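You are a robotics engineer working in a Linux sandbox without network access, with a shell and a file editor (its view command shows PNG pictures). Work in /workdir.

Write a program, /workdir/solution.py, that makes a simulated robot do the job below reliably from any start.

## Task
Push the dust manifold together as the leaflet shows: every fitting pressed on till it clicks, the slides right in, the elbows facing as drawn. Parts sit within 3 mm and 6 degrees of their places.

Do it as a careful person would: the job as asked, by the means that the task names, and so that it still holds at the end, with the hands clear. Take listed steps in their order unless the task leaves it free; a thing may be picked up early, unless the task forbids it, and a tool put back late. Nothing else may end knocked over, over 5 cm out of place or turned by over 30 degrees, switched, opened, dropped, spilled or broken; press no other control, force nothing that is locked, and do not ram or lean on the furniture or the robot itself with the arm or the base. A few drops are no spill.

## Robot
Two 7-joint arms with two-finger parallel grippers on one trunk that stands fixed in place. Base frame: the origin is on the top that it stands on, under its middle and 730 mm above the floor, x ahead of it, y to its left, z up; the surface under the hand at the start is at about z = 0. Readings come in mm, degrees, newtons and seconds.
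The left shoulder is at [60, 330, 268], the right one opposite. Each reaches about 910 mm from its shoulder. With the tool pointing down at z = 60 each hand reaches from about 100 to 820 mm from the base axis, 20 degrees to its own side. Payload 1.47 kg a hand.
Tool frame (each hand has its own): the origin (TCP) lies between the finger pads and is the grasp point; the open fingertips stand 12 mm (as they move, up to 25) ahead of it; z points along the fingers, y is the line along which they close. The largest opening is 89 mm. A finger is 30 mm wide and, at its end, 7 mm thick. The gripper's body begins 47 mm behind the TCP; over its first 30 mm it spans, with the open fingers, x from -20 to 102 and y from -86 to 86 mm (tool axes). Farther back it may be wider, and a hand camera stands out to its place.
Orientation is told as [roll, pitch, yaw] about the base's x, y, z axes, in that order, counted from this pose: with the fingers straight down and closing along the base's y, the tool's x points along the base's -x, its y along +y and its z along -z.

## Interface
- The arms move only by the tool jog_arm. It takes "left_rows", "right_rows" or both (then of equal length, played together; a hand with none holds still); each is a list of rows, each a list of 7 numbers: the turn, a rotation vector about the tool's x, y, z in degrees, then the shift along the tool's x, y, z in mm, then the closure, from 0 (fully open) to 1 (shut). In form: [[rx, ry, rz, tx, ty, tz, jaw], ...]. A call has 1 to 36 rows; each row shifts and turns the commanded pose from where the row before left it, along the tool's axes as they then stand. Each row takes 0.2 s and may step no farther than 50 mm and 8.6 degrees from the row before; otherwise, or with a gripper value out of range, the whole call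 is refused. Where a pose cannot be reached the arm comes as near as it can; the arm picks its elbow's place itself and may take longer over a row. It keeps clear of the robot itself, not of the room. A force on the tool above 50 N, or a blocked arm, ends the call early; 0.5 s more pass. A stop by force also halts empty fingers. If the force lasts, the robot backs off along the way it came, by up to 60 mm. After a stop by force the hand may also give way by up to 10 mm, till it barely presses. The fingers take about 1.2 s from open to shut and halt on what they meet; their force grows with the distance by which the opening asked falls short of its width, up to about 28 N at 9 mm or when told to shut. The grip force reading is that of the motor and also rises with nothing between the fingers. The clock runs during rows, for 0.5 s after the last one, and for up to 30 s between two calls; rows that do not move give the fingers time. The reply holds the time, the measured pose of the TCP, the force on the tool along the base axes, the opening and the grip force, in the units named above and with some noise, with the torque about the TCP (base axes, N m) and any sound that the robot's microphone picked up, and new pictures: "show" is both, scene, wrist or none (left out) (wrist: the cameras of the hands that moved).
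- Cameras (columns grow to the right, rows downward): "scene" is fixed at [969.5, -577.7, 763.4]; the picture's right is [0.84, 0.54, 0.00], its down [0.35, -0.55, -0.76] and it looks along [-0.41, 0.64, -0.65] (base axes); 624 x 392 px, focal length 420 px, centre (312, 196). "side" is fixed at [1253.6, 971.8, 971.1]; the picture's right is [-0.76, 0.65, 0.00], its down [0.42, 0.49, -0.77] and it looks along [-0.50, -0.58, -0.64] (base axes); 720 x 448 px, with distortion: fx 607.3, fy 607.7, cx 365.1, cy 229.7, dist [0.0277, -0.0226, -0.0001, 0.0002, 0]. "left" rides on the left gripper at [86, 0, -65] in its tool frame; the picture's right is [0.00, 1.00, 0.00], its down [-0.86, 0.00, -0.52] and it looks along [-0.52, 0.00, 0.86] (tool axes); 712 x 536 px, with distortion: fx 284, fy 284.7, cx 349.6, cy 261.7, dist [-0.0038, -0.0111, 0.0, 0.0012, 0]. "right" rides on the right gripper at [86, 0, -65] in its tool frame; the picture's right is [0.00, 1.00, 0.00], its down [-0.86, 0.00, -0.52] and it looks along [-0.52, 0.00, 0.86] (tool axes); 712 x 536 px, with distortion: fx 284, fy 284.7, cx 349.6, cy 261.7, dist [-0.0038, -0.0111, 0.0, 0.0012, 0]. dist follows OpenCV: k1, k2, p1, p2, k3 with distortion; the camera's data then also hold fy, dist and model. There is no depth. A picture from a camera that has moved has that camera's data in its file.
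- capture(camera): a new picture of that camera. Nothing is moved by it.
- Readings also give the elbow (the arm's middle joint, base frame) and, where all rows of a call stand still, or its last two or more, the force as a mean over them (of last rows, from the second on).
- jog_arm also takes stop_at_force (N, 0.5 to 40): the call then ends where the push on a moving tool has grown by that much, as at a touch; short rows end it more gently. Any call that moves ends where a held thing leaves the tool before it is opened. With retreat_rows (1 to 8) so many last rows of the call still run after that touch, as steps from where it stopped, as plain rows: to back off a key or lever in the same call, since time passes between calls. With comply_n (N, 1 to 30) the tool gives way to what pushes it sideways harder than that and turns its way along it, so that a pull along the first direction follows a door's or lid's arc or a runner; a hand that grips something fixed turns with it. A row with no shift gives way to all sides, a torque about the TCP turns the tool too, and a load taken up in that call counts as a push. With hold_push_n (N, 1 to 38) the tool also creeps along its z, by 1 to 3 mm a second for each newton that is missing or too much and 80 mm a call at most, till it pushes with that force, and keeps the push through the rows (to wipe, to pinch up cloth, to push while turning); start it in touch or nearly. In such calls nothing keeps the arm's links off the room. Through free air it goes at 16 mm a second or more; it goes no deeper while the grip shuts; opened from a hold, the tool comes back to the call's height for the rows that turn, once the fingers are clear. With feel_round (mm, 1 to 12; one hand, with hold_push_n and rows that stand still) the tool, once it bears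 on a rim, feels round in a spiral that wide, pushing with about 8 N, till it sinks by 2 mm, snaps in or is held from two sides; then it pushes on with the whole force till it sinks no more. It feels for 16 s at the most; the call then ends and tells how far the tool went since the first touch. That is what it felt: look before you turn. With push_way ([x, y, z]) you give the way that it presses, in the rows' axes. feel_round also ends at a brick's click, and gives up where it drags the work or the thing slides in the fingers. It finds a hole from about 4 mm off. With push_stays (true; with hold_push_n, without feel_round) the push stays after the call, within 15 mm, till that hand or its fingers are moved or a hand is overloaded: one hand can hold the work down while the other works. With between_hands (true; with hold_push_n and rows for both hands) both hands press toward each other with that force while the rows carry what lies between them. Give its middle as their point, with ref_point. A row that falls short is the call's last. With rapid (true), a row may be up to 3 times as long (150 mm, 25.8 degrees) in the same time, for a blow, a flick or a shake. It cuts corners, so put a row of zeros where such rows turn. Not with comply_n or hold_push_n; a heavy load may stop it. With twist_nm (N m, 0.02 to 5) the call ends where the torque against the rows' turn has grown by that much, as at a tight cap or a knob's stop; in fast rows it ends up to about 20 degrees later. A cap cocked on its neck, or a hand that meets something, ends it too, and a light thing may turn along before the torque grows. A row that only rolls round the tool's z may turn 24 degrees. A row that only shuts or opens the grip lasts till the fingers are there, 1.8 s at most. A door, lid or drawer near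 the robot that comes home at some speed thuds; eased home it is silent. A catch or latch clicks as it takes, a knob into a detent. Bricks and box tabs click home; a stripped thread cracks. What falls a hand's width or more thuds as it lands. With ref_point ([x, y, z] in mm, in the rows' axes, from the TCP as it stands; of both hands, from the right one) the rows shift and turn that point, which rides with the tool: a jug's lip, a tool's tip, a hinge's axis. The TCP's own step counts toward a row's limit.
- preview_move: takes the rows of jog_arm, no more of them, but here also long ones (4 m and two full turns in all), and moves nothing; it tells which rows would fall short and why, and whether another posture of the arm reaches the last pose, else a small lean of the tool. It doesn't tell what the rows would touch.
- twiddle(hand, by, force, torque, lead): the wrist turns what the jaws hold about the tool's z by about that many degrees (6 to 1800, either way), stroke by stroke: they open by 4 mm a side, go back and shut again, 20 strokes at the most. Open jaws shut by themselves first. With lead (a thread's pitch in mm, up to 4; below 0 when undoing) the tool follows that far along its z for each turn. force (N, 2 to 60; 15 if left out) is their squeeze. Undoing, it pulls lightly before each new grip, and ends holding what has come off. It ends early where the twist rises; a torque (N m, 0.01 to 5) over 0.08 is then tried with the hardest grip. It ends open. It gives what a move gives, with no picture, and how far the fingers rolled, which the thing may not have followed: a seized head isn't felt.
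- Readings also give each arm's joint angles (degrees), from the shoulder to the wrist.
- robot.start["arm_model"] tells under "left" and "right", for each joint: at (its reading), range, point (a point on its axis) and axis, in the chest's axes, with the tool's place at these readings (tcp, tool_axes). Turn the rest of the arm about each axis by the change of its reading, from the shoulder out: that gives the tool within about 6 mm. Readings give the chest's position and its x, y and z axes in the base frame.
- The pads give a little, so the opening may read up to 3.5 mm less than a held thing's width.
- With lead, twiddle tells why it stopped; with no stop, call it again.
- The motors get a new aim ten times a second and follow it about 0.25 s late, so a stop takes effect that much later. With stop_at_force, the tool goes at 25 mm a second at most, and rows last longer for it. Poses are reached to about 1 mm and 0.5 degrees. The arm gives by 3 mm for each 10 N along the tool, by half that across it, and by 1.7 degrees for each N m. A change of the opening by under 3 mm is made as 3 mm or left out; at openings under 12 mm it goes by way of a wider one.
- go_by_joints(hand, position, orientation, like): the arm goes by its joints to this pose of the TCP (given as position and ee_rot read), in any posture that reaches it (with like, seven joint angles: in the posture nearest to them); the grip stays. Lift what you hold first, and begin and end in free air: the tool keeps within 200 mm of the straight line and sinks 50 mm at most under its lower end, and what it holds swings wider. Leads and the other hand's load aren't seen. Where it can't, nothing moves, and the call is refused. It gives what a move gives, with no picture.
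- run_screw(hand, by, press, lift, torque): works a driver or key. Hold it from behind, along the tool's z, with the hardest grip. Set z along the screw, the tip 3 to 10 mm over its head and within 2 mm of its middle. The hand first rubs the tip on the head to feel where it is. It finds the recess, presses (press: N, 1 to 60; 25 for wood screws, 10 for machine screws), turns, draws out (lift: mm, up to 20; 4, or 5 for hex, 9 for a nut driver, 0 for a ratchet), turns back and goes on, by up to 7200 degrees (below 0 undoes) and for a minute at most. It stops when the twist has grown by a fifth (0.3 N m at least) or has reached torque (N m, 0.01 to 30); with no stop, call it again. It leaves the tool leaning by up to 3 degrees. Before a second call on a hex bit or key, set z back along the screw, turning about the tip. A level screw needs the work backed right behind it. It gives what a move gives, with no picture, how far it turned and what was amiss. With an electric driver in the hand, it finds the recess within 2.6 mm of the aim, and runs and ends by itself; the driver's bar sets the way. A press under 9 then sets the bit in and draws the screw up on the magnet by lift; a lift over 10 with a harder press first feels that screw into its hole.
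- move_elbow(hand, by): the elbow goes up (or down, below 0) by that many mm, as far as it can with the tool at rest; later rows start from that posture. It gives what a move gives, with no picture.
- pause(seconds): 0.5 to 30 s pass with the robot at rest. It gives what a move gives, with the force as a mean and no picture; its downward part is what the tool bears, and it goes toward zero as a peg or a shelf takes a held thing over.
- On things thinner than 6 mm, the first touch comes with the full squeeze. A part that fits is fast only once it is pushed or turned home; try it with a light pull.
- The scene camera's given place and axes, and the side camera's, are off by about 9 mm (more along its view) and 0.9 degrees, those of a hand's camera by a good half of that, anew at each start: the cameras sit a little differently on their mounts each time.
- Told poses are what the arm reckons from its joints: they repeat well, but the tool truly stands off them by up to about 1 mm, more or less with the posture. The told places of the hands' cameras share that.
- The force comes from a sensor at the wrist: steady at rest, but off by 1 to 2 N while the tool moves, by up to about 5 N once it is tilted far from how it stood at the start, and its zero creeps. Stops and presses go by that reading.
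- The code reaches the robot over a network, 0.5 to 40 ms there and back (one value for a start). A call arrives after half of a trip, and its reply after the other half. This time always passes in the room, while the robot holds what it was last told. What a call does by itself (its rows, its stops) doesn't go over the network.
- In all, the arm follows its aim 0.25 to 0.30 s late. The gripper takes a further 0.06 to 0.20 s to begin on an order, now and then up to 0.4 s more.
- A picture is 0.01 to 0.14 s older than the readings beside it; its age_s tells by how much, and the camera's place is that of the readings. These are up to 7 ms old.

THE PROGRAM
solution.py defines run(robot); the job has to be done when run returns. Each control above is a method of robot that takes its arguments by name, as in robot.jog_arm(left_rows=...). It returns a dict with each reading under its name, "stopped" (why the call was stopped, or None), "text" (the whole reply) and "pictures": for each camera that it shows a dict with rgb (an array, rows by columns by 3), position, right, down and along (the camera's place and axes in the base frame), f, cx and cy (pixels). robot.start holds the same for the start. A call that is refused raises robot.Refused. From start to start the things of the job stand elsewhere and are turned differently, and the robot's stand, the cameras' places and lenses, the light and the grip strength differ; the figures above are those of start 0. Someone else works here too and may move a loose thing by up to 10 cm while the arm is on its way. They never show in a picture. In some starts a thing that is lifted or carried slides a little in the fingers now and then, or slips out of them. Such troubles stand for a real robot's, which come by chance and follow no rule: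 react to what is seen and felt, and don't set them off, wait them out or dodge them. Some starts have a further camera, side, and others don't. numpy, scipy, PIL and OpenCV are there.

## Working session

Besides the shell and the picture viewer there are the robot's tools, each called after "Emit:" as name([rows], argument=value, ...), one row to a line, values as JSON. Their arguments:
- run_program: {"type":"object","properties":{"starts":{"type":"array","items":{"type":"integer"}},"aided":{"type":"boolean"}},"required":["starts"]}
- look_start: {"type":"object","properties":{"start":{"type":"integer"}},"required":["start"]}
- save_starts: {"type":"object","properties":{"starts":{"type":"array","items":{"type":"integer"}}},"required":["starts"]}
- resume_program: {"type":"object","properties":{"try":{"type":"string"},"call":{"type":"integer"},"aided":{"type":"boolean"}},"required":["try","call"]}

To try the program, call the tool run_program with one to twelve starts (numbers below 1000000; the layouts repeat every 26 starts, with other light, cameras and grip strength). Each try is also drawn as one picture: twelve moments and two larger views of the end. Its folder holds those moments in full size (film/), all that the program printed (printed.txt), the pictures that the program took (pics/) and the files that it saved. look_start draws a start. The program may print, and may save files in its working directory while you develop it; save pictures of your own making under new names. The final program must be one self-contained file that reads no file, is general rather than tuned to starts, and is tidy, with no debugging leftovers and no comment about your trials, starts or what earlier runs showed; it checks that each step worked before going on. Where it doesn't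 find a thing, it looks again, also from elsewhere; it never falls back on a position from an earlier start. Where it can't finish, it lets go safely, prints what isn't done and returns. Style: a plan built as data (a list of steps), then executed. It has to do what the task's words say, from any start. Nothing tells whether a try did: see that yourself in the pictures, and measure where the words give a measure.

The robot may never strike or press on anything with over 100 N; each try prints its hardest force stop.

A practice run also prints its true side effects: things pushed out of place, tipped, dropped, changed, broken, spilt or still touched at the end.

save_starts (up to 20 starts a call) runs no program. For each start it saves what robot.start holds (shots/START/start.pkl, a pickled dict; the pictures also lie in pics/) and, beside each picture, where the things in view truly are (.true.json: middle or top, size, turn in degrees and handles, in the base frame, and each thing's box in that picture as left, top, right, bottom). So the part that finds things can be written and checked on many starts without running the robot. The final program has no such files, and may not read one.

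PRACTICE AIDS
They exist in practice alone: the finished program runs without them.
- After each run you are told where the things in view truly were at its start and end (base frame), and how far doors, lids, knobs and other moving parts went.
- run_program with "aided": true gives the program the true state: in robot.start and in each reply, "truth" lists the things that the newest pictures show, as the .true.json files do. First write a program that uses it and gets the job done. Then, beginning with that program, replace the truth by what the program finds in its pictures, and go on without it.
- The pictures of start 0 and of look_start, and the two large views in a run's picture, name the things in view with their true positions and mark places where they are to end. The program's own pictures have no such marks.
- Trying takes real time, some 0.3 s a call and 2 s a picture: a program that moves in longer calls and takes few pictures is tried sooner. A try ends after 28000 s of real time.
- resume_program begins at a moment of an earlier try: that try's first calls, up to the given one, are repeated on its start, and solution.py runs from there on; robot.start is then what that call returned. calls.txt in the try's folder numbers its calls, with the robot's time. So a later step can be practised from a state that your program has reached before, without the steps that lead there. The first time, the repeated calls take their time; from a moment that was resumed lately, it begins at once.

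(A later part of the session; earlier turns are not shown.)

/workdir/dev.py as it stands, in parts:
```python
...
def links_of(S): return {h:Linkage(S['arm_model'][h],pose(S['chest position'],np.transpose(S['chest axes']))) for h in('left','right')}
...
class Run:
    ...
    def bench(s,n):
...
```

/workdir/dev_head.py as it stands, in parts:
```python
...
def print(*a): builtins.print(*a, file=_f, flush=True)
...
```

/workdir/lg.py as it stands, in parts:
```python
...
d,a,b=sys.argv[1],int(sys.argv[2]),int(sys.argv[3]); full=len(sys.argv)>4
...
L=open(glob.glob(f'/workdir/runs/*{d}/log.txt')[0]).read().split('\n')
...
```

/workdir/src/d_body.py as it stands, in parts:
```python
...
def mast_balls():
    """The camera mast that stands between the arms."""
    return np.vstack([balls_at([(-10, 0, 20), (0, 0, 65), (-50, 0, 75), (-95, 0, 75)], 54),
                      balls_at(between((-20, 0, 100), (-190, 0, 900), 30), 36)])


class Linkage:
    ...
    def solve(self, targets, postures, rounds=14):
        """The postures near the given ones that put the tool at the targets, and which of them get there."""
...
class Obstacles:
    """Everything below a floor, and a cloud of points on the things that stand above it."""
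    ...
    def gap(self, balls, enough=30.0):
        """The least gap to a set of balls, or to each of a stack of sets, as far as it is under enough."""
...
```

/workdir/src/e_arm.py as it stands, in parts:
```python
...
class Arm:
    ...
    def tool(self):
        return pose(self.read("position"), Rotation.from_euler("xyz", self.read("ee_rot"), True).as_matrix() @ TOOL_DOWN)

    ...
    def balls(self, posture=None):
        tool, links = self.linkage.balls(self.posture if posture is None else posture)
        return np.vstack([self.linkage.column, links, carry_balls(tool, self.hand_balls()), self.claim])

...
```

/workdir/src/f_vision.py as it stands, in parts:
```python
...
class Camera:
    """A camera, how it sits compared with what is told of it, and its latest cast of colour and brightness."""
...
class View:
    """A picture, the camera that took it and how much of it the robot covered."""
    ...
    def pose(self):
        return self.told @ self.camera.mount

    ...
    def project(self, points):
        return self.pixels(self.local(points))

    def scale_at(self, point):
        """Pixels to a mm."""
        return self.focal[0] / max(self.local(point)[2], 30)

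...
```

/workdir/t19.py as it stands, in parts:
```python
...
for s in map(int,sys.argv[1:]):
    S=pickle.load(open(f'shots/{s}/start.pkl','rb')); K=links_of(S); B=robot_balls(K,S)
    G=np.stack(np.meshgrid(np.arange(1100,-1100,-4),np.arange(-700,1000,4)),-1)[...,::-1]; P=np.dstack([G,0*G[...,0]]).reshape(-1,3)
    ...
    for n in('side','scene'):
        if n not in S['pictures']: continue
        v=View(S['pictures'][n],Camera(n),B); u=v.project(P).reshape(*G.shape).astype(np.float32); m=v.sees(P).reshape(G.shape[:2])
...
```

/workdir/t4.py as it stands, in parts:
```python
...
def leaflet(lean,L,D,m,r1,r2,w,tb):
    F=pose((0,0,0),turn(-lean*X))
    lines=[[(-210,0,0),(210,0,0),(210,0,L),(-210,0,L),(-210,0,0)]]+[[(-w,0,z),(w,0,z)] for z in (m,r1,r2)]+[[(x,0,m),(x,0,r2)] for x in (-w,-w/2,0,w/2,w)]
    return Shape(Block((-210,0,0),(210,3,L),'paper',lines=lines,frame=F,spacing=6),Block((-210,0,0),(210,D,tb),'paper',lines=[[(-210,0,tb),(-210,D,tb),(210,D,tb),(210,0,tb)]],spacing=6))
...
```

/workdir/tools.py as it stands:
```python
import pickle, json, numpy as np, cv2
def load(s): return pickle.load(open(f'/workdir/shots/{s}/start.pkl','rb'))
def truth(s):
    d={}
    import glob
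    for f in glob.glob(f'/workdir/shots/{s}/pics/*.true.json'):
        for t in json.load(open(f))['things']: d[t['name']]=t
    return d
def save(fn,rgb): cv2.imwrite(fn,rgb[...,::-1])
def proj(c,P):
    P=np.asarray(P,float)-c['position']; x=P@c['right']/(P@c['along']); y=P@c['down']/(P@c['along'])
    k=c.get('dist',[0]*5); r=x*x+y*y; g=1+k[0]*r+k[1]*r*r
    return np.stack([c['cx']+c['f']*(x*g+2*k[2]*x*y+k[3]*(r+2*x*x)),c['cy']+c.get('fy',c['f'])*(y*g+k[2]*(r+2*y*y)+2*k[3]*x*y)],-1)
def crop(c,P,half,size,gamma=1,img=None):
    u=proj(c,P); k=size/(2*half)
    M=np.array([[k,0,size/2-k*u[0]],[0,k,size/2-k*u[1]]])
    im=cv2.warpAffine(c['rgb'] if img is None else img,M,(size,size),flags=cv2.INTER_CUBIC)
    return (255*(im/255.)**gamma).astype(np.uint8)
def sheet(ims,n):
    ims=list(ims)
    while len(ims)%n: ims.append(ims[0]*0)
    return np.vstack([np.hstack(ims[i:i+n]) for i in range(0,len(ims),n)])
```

```bash
cd /workdir && ls runs | tail -8 && grep -n "leant\|blocked" runs/016*128/log.txt | cut -c1-260 | head; cat dev.py lg.py
```

```text
015_start104
015_start119
016_start104
016_start113
016_start119
016_start128
017_start113
017_start128
522:     . #348 531s jog r [795.0, -229.3, 61.0] F [0.4, -0.2, -0.5] w 24.8 stop=6   the right upper arm leant on something, up to 18 N
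523:     . #349 533s jog r [804.4, -233.0, 50.3] F [0.2, -0.3, -0.8] w 24.8 stop=6   the right upper arm leant on something, up to 37 N hardest press of base, trunk or arm so far: 37 N
524:     . #350 534s jog r [812.8, -232.5, 48.3] F [0.4, -0.4, -0.8] w 24.8 stop=6  STOP stopped in row 4 (right hand): the arm was blocked (upper arm on something outside); the commanded pose is now the measured one the right upper arm leant on something, up 
525:     . #351 538s jog r [769.6, -216.4, 94.4] F [0.5, -0.2, -0.6] w 24.8 stop=8   the right upper arm leant on something, up to 47 N hardest press of base, trunk or arm so far: 51 N stops so far: 1
542:     . #359 551s jog r [796.5, -229.4, 60.5] F [0.4, -0.3, -0.5] w 24.8 stop=6   the right upper arm leant on something, up to 16 N hardest press of base, trunk or arm so far: 51 N stops so far: 1
543:     . #360 553s jog r [804.6, -231.6, 50.8] F [0.5, -0.1, -0.7] w 24.8 stop=6   the right upper arm leant on something, up to 33 N hardest press of base, trunk or arm so far: 51 N stops so far: 1
544:     . #361 554s jog r [813.6, -235.2, 47.4] F [0.5, -0.2, -0.5] w 24.8 stop=6  STOP stopped in row 4 (right hand): the arm was blocked (upper arm on something outside); the commanded pose is now the measured one the right upper arm leant on something, up 
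545:     . #362 558s jog r [770.2, -219.0, 92.6] F [0.2, -0.1, -0.8] w 24.8 stop=8   the right upper arm leant on something, up to 48 N hardest press of base, trunk or arm so far: 51 N stops so far: 2
562:     . #370 576s jog r [795.1, -230.1, 60.6] F [0.2, -0.3, -0.8] w 24.8 stop=6   the right upper arm leant on something, up to 9 N hardest press of base, trunk or arm so far: 51 N stops so far: 2
563:     . #371 578s jog r [806.0, -232.0, 51.0] F [0.6, -0.4, -0.8] w 24.8 stop=6   the right upper arm leant on something, up to 31 N hardest press of base, trunk or arm so far: 51 N stops so far: 2
from tools import *
import time, glob, os
for _f in sorted(glob.glob('/workdir/src/*.py')): exec(compile(open(_f).read(),_f,'exec'))
np.set_printoptions(precision=2,suppress=True,linewidth=200)
def Cam(n='x'): return Camera(n)
def links_of(S): return {h:Linkage(S['arm_model'][h],pose(S['chest position'],np.transpose(S['chest axes']))) for h in('left','right')}
def robot_balls(K,r):
    out=[mast_balls()]
    for h,k in K.items():
        T,B=k.balls(np.array(r[h+'_joint angles'])); T=pose(r[h+'_position'],Rotation.from_euler('xyz',r[h+'_ee_rot'],True).as_matrix()@TOOL_DOWN)
        out+=[k.column,B,carry_balls(T,gripper_balls(np.clip(r[h+'_opening'],0,89)))]
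    return np.vstack(out)
def overlay(things,v,at=None,half=None,size=500,gamma=.8,others=(),r=1):
    if at is None: c0=v.size/2; k=size/v.size[0]; sz=(size,int(size*.753))
    else: c0=v.project(at); k=size/(2*half*v.scale_at(at)); sz=(size,size)
    o=np.array(sz)/2
    im=cv2.warpAffine(v.picture['rgb'],np.array([[k,0,o[0]-k*c0[0]],[0,k,o[1]-k*c0[1]]]),sz,flags=cv2.INTER_CUBIC)
    im=(255*(im/255.)**gamma).astype(np.uint8)
    for t in things:
        if t.pose is None: continue
        P=carry(t.pose,t.shape.edges(carry(inverse(t.pose),v.eye),3000)[0]); P=P[v.sees(P,[x for x in others if x is not t])]
        for u in (v.project(P)-c0)*k+o: cv2.circle(im,tuple(np.round(u).astype(int).tolist()),r,(0,255,0),-1)
    return im
def loadrun(d):
    S,LOG,T=pickle.load(open(f'/workdir/runs/{d}/log.pkl','rb')); K=links_of(S); C={n:Cam(n) for n in('left','right','scene','side')}
    V=[]
    for e in LOG:
        v=View(e['pic'],C[e['side']],robot_balls(K,e['reading'])); v.tag=e['tag']; v.reading=e['reading']; V.append(v)
    return S,V,T,C
class FakeRig: pass
def bench_of(d):
    S,V,T,C=loadrun(d); b=Bench(FakeRig()); R=[v for v in V if v.tag=='round']
    b.find_large_things(R[:-1],R[-1])
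    return b,S,[v for v in V if v.camera.name!='scene'],T,C
def tname(p):
    return {'cap':'green blanking cap','adaptor':'vacuum hose adaptor','gate':p.colour+' blast gate','slide':p.colour+' gate slide','riser':p.name+' pipe','elbow':p.name.replace('elbow','pipe elbow')}[p.kind]
class Run:
    def __init__(s,d):
        s.dir=glob.glob(f'/workdir/runs/*{d}')[0]; s.pics={}; s.steps={}; f=open(s.dir+'/states.pkl','rb')
        while True:
            try: e=pickle.load(f)
            except Exception: break
            if e['kind']=='start': s.start=e['start']
            elif e['kind']=='pic': s.pics[e['n']]=e
            else: s.steps.setdefault(e['step'],e)
        s.K=links_of(s.start); s.files=sorted((x for x in glob.glob(s.dir+'/pics/*.png') if not x.split('/')[-1].startswith('000')),key=lambda x:int(x.split('/')[-1].split('_')[0])); s.C={n:Camera(n) for n in('left','right','scene')}
    def view(s,n):
        e=s.pics[n]; c=s.C[e['side']]
        if e['side'] in e['cams']: c.mount,c.cast=e['cams'][e['side']]
        rgb=cv2.imread(s.files[n-1])[...,::-1].copy()
        return View(dict(e['pic'],rgb=rgb),c,robot_balls(s.K,e['reading']))
    def bench(s,n):
        e=s.pics[n] if n in s.pics else s.steps[n]
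        class R: start=e['reading']|{'arm_model':s.start['arm_model']}
        b=Bench(Rig(R)); P=e['poses']; b.chamber.pose=P['chamber']; b.leaflet.pose=P['leaflet']; b.pegs=[Thing('pegs',pegs_shape(),P['pegs'])] if 'pegs' in P else []
        b.boards=[Thing('board',board_shape(),x) for x in e['boards']]
        for p in b.parts.values():
            p.pose=P[p.name]
            if p.name in e['fitted']:
                p.sits=e['fitted'][p.name] if isinstance(e['fitted'],dict) else inverse(b.chamber.pose)@b.seat_of(p); b.chamber.shape=b.chamber.shape.joined(p.shape,p.sits)
        b.held=None
        if e['holder']: b.held=replace(b.parts[e['part']],pose=[a for a in b.rig.arms if a.side==e['holder']][0].tool@e['grasp'])
        b.part=b.held or (b.parts[e['part']] if e['part'] else None)
        return b
import sys,re
d,a,b=sys.argv[1],int(sys.argv[2]),int(sys.argv[3]); full=len(sys.argv)>4
import glob
L=open(glob.glob(f'/workdir/runs/*{d}/log.txt')[0]).read().split('\n')
for i,l in enumerate(L[a-1:b],a):
    s=l.strip()
    if s.startswith('>') and re.match(r'> (check_grasp|manifold_in|sighting|inspect|call_helper|next_move|find_slot)',s): continue
    if s.startswith('.') and not full and not re.search('STOP|heard',s): continue
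    s=re.sub(r'stopped in row (\d+) \((left|right) hand\): ',r'r\1 ',s)
    s=re.sub(r'the force on the tool changed by as much as was asked; the commanded pose is now the measured (pose|one)','force',s)
    s=re.sub(r'the force on the tool changed by as much as was asked; the commanded pose now lies on the row.s line, as far along as the tool got','force',s)
    s=s.replace('; the commanded pose is now the measured one','')
    m=re.search(r'STOP (.{6,}?) ',s)
    if m and s.count(m.group(1))>1: s=s[:s.rindex(m.group(1))]
    s=s.replace(', ',' ').replace('  ',' ')
    print(i,s[:int(sys.argv[5]) if len(sys.argv)>5 else 200])
```

```bash
cd /workdir && export OMP_NUM_THREADS=1 OPENBLAS_NUM_THREADS=1 && python lg.py 016_start128 512 526 f 130 && cat > t21.py <<'E'
from dev import *
R=Run('016_start128')
ns=[n for n,e in R.pics.items() if 340<=e['calls']<=392]
for n in ns:
    e=R.pics[n]; print(n,e['calls'],e['side'],e['stack'][-1],e['reading']['right_joint angles'],e['reading']['right_position'])
n=[n for n in ns if R.pics[n]['stack'][-1]=='sighting'][0]
b=R.bench(n); a=b.rig.arms[1]; O=Obstacles([b.leaflet])
q=a.posture
for back in (0,20,40,55,65):
    T=a.tool@pose(back*Z); (q,),_=a.linkage.solve(T[None],q[None]); L=a.linkage.balls(q)[1]
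    g=np.array([O.gap(L[i:i+1],60) for i in range(len(L))]); print(back,q,T[:3,3],g.argmin(),g.min().round(1),g[:17].round(0))
print(b.leaflet.pose, [t for t in R.pics[n]['truth'] if 'leaf' in t['name'] or 'card' in t['name']])
print([t for t in R.start['truth'] if 'leaf' in t['name']])
E
python t21.py
```

```text
512 . #344 PIC 73 right
513 < confirm 0.65 True err [-0.3 0.9 -0.7] tilt 0.2/0 yaw 69.5/69.0
515 < next_move 11.2 REST r14/45 r14/45
516 > pick_up
517 . #345 527s go_ r [768.1 -219.3 87.5] F [0.2 -0.3 -0.9] w 24.8 dq 2
519 . #346 PIC 74 right
520 < sighting 0.63 [-0.4 -0.5 0. ] [-0.2 0.1 -0.2]
521 . #347 529s jog r [781.6 -224.0 75.2] F [0.3 -0.3 -0.7] w 24.8 stop=6
522 . #348 531s jog r [795.0 -229.3 61.0] F [0.4 -0.2 -0.5] w 24.8 stop=6  the right upper arm leant on something up to 18 N
523 . #349 533s jog r [804.4 -233.0 50.3] F [0.2 -0.3 -0.8] w 24.8 stop=6  the right upper arm leant on something up to 37 N hardest p
524 . #350 534s jog r [812.8 -232.5 48.3] F [0.4 -0.4 -0.8] w 24.8 stop=6 STOP r4 the arm was blocked (upper arm on something outside)
525 . #351 538s jog r [769.6 -216.4 94.4] F [0.5 -0.2 -0.6] w 24.8 stop=8  the right upper arm leant on something up to 47 N hardest p
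526 !! HALT pick_up the yellow slide could not be gripped 0.63
72 342 right confirm [17.4, 38.8, -9.2, 83.5, -14.0, 40.3, -82.8] [759.7, -242.7, 143.1]
73 344 right confirm [19.9, 45.8, -24.3, 72.3, 40.8, 54.7, 81.9] [771.2, -230.1, 146.7]
74 346 right sighting [41.8, 48.7, -38.2, 98.5, -24.1, 4.5, 67.5] [768.1, -219.3, 87.5]
75 353 right confirm [16.1, 38.9, -7.4, 83.2, -15.8, 40.5, -81.8] [760.1, -241.5, 141.8]
76 355 right confirm [29.4, 37.5, -29.9, 92.8, 52.9, 39.7, 40.9] [738.3, -232.1, 134.4]
77 357 right sighting [41.5, 48.6, -37.7, 98.1, -23.2, 5.1, 66.3] [769.1, -218.9, 88.0]
78 364 right confirm [16.7, 38.9, -8.4, 83.5, -14.8, 40.0, -82.2] [760.5, -242.5, 142.5]
79 366 right confirm [29.8, 37.9, -30.7, 92.4, 53.7, 40.3, 40.8] [739.3, -231.9, 134.4]
80 368 right sighting [40.7, 48.2, -37.1, 98.1, -26.2, 4.8, 68.6] [768.9, -218.8, 87.7]
81 375 right check_grasp [31.6, 49.9, -30.2, 87.3, -23.8, 10.8, 61.3] [811.2, -237.1, 109.8]
82 378 right check_grasp [20.6, 34.3, -3.7, 93.6, -26.9, 88.5, 146.7] [531.3, -302.6, 112.7]
83 385 right confirm [21.8, 17.2, -0.1, 113.7, -34.0, 57.9, -137.7] [561.7, -232.4, 132.6]
84 387 right confirm [18.1, 6.5, -22.7, 126.4, 32.3, 45.9, 105.3] [547.6, -306.8, 147.2]
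85 389 right sighting [24.6, 9.4, -23.0, 127.6, 4.8, 44.0, 118.4] [523.5, -315.3, 108.2]
0 [ 41.88  48.76 -38.26  98.5  -24.08   4.46  67.59] [ 768.1 -219.3   87.5] 10 21.5 [53. 23. 31. 60. 60. 60. 60. 60. 60. 53. 21. 28. 60. 60. 60. 60. 60.]
20 [ 38.96  51.86 -36.47  94.76 -23.41   4.35  67.02] [ 781.39 -224.28   73.41] 1 16.4 [49. 16. 24. 60. 60. 60. 60. 60. 60. 53. 19. 23. 60. 60. 60. 60. 60.]
40 [ 36.14  55.04 -34.78  90.7  -22.79   4.49  66.4 ] [ 794.68 -229.27   59.31] 1 10.2 [45. 10. 18. 60. 60. 60. 60. 60. 60. 53. 16. 17. 54. 60. 60. 60. 60.]
55 [ 34.06  57.5  -33.55  87.42 -22.34   4.77  65.9 ] [ 804.64 -233.01   48.75] 1 5.8 [42.  6. 14. 60. 60. 60. 60. 60. 60. 53. 14. 12. 50. 60. 60. 60. 60.]
65 [ 32.69  59.18 -32.75  85.11 -22.05   5.05  65.54] [ 811.28 -235.5    41.7 ] 1 2.8 [41.  3. 12. 60. 60. 60. 60. 60. 60. 53. 12.  9. 46. 60. 60. 60. 60.]
[[  -0.69   -0.73   -0.    332.47]
 [   0.73   -0.69   -0.   -237.67]
 [   0.     -0.      1.      0.75]
 [   0.      0.      0.      1.  ]] []
[{'name': 'manifold leaflet', 'centre': [263.0, -303.0, 133.0], 'size': [420.0, 193.0, 265.0], 'yaw': 133.0, 'tilt': 0, 'foot_top_z': [0.0, 265.0]}]
```

```bash
cd /workdir && export OMP_NUM_THREADS=1 OPENBLAS_NUM_THREADS=1 && cat > t22.py <<'E'
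from dev import *
import json
from PIL import Image
out=[]
for s,cam in ((0,'side'),(9,'scene'),(23,'side'),(24,'side'),(17,'side'),(13,'side')):
    S=pickle.load(open(f'shots/{s}/start.pkl','rb'))
    if cam not in S['pictures']: cam='scene'
    K=links_of(S); v=View(S['pictures'][cam],Camera(cam),mast_balls())
    for h,k in K.items():
        T,B=k.balls(np.array(S[h+'_joint angles'])); c=B[10,:3]; u=v.project(c)
        if not (40<u[0]<v.size[0]-40 and 40<u[1]<v.size[1]-40): continue
        sc=400/(2*260*v.scale_at(c)); im=cv2.warpAffine(v.picture['rgb'],np.array([[sc,0,200-sc*u[0]],[0,sc,200-sc*u[1]]]),(400,400),flags=cv2.INTER_CUBIC)
        m=np.zeros((400,400),np.uint8)
        for b in np.vstack([B,k.column]):
            p=(v.project(b[:3])-u)*sc+200; cv2.circle(m,tuple(np.round(p).astype(int).tolist()),int(b[3]*v.scale_at(b[:3])*sc),255,-1)
        cs,_=cv2.findContours(m,cv2.RETR_LIST,cv2.CHAIN_APPROX_NONE); cv2.drawContours(im,cs,-1,(0,255,0),1)
        for b in B[:3]:
            p=(v.project(b[:3])-u)*sc+200; cv2.circle(im,tuple(np.round(p).astype(int).tolist()),int(b[3]*v.scale_at(b[:3])*sc),(255,0,0),1)
        cv2.putText(im,f'{s} {h}',(5,20),0,.6,(255,255,0),2); out.append(im)
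print(len(out)); out=(out+[out[0]*0]*6)[:6]
Image.fromarray(np.vstack([np.hstack(out[:3]),np.hstack(out[3:6])])).save('v/a.png')
E
python t22.py
```

```text
6
```

View /workdir/v/a.png

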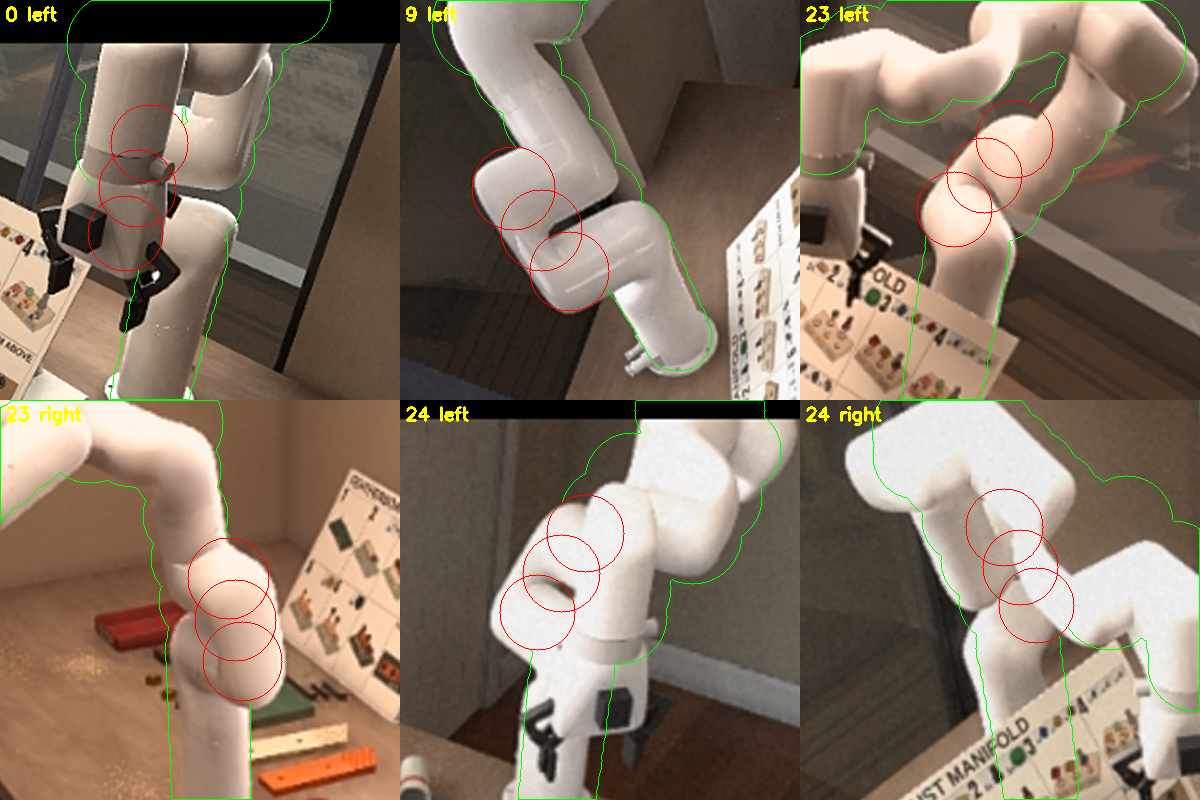

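```bash
cd /workdir && cat t18.py; cat only2.py; ls world; cat t17.py | head -30
```

```text
import pickle,numpy as np
rows=pickle.load(open('o0.pkl','rb'))+pickle.load(open('o1.pkl','rb'))
np.set_printoptions(precision=2,suppress=True,linewidth=200)
for lo,hi in((2,4),(4,5),(5,6),(6,8),(8,11),(11,30)):
  for j in (6,7):
    a=np.array([r[j] for r in rows if r[3] and lo<=r[5]<hi]); b=np.array([r[j] for r in rows if not r[3] and lo<=r[5]<hi])
    a=np.sort(a[~np.isnan(a)]); b=np.sort(b[~np.isnan(b)])
    print(lo,hi,j,'slot',len(a),a[:5],'med %.2f'%np.median(a) if len(a) else '','plain',len(b),b[-5:])
_make_plan = make_plan
def make_plan(): return [s for s in _make_plan() if s.picture in (1, 2, 7) or s.part in ('blue gate', 'blue slide', 'small riser', 'small elbow')]
17.pkl
23.pkl
24.pkl
9.pkl
from dev import *
import sys
def dip(l): return (np.minimum(np.maximum.accumulate(l),np.maximum.accumulate(l[::-1])[::-1])-l).max()
rows=[]
for d in sorted(glob.glob('runs/01[3-9]_*')+glob.glob('runs/02*'))[int(sys.argv[1])::2]:
    try: R=Run(d.split('/')[1])
    except Exception as e: continue
    if not R.steps: continue
    first=list(R.steps)[0]; T={}
    for e in R.pics.values():
        if e['calls']>R.steps[first]['calls']: break
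        for t in e['truth'] or []: T.setdefault(t['name'],t)
    try: b=R.bench(first)
    except Exception as e: print(d,e); continue
    for c in('blue','yellow','red'):
        g=b.parts[c+' gate']; t=T.get(c+' blast gate')
        if g.pose is None or not t or t['tilt']>25 or np.linalg.norm(g.middle-t['centre'])>5: continue
        sides=[g.pose@pose(rotation=turn(90*q*Z)) for q in range(4)]
        k=np.argmin([abs((azimuth_of(s[:3,0])-t['yaw']+180)%360-180) for s in sides])
        for n,e in R.pics.items():
            if e['side']=='scene' or e['poses'][g.name] is not None and np.linalg.norm(e['poses'][g.name][:3,3]-g.pose[:3,3])>4: continue
            if e['poses'][g.name] is None and e['calls']>R.steps[first]['calls']: continue
            if np.linalg.norm(np.array(e['pic']['position'])-g.middle)>380: continue
            v=R.view(n); v.camera.mount=R.steps[first]['cams'][e['side']][0]
            if not v.sees(g.middle[None],b.things(g))[0]: continue
            f=replace(g,stiffness=KNOWN); refine([f],[v],(2,1.4,1,.7),b.things(g))
            if support(f,[v],b.things(g),.7)<.3: continue
            for q in range(4):
                P=f.pose@pose(rotation=turn(90*q*Z)); r=g.radius
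                ang=angle_between(v.eye-carry(P,(0,-r-8,22)),-P[:3,1])
```

```bash
cd /workdir && sed -n 31,60p t17.py; export OMP_NUM_THREADS=1; python t18.py
```

```text
                if ang>78: continue
                face=carry(P,grid(np.r_[np.linspace(-.8,.8,9)*r,-r-5.2,r+5.2],[-r-8],np.linspace(16.5,26.7,18)))
                px=v.project(face).reshape(11,18,2).astype(np.float32); seen=v.sees(face,b.things(g)).reshape(11,18).all(1)
                if seen[:9].sum()<4: continue
                al,up=unit(px[8,9]-px[0,9]),px[4,-1]-px[4,0]; h=abs(al[0]*up[1]-al[1]*up[0])
                L=2*np.log(cv2.remap(v.image,px,None,cv2.INTER_LINEAR).max(2)+.02)
                mid=np.median(L[:9][seen[:9]],0); mar=L[9:].mean(0)
                rows.append((d[-8:],n,c,q==k,ang,h,dip(mid),dip(mid-mar) if seen[9:].all() else np.nan))
pickle.dump(rows,open('o%s.pkl'%sys.argv[1],'wb'))
2 4 6 slot 24 [0. 0. 0. 0. 0.] med 0.00 plain 35 [0.   0.   0.   0.   0.08]
2 4 7 slot 24 [0.   0.   0.   0.   0.01] med 0.02 plain 35 [0.01 0.01 0.02 0.03 0.03]
4 5 6 slot 13 [0.   0.   0.   0.   0.01] med 0.04 plain 66 [0.   0.   0.   0.02 0.05]
4 5 7 slot 13 [0.   0.   0.03 0.03 0.04] med 0.05 plain 66 [0.03 0.03 0.03 0.03 0.04]
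5 6 6 slot 28 [0.   0.02 0.02 0.03 0.03] med 0.14 plain 45 [0.01 0.01 0.01 0.02 0.02]
5 6 7 slot 28 [0.   0.01 0.02 0.03 0.07] med 0.18 plain 41 [0.02 0.03 0.04 0.04 0.07]
6 8 6 slot 37 [0.09 0.11 0.11 0.11 0.12] med 0.24 plain 117 [0.02 0.02 0.15 0.35 0.35]
6 8 7 slot 35 [0.12 0.13 0.13 0.13 0.14] med 0.21 plain 111 [0.04 0.04 0.05 0.06 0.06]
8 11 6 slot 25 [0.21 0.24 0.25 0.31 0.36] med 0.49 plain 182 [0.02 0.02 0.02 0.03 0.05]
8 11 7 slot 25 [0.16 0.23 0.27 0.33 0.4 ] med 0.51 plain 138 [0.04 0.04 0.04 0.04 0.04]
11 30 6 slot 23 [0.38 0.59 0.64 0.7  0.7 ] med 0.79 plain 96 [0.02 0.03 0.03 0.04 0.19]
11 30 7 slot 18 [0.59 0.66 0.71 0.71 0.72] med 0.78 plain 82 [0.05 0.05 0.06 0.07 0.12]
```

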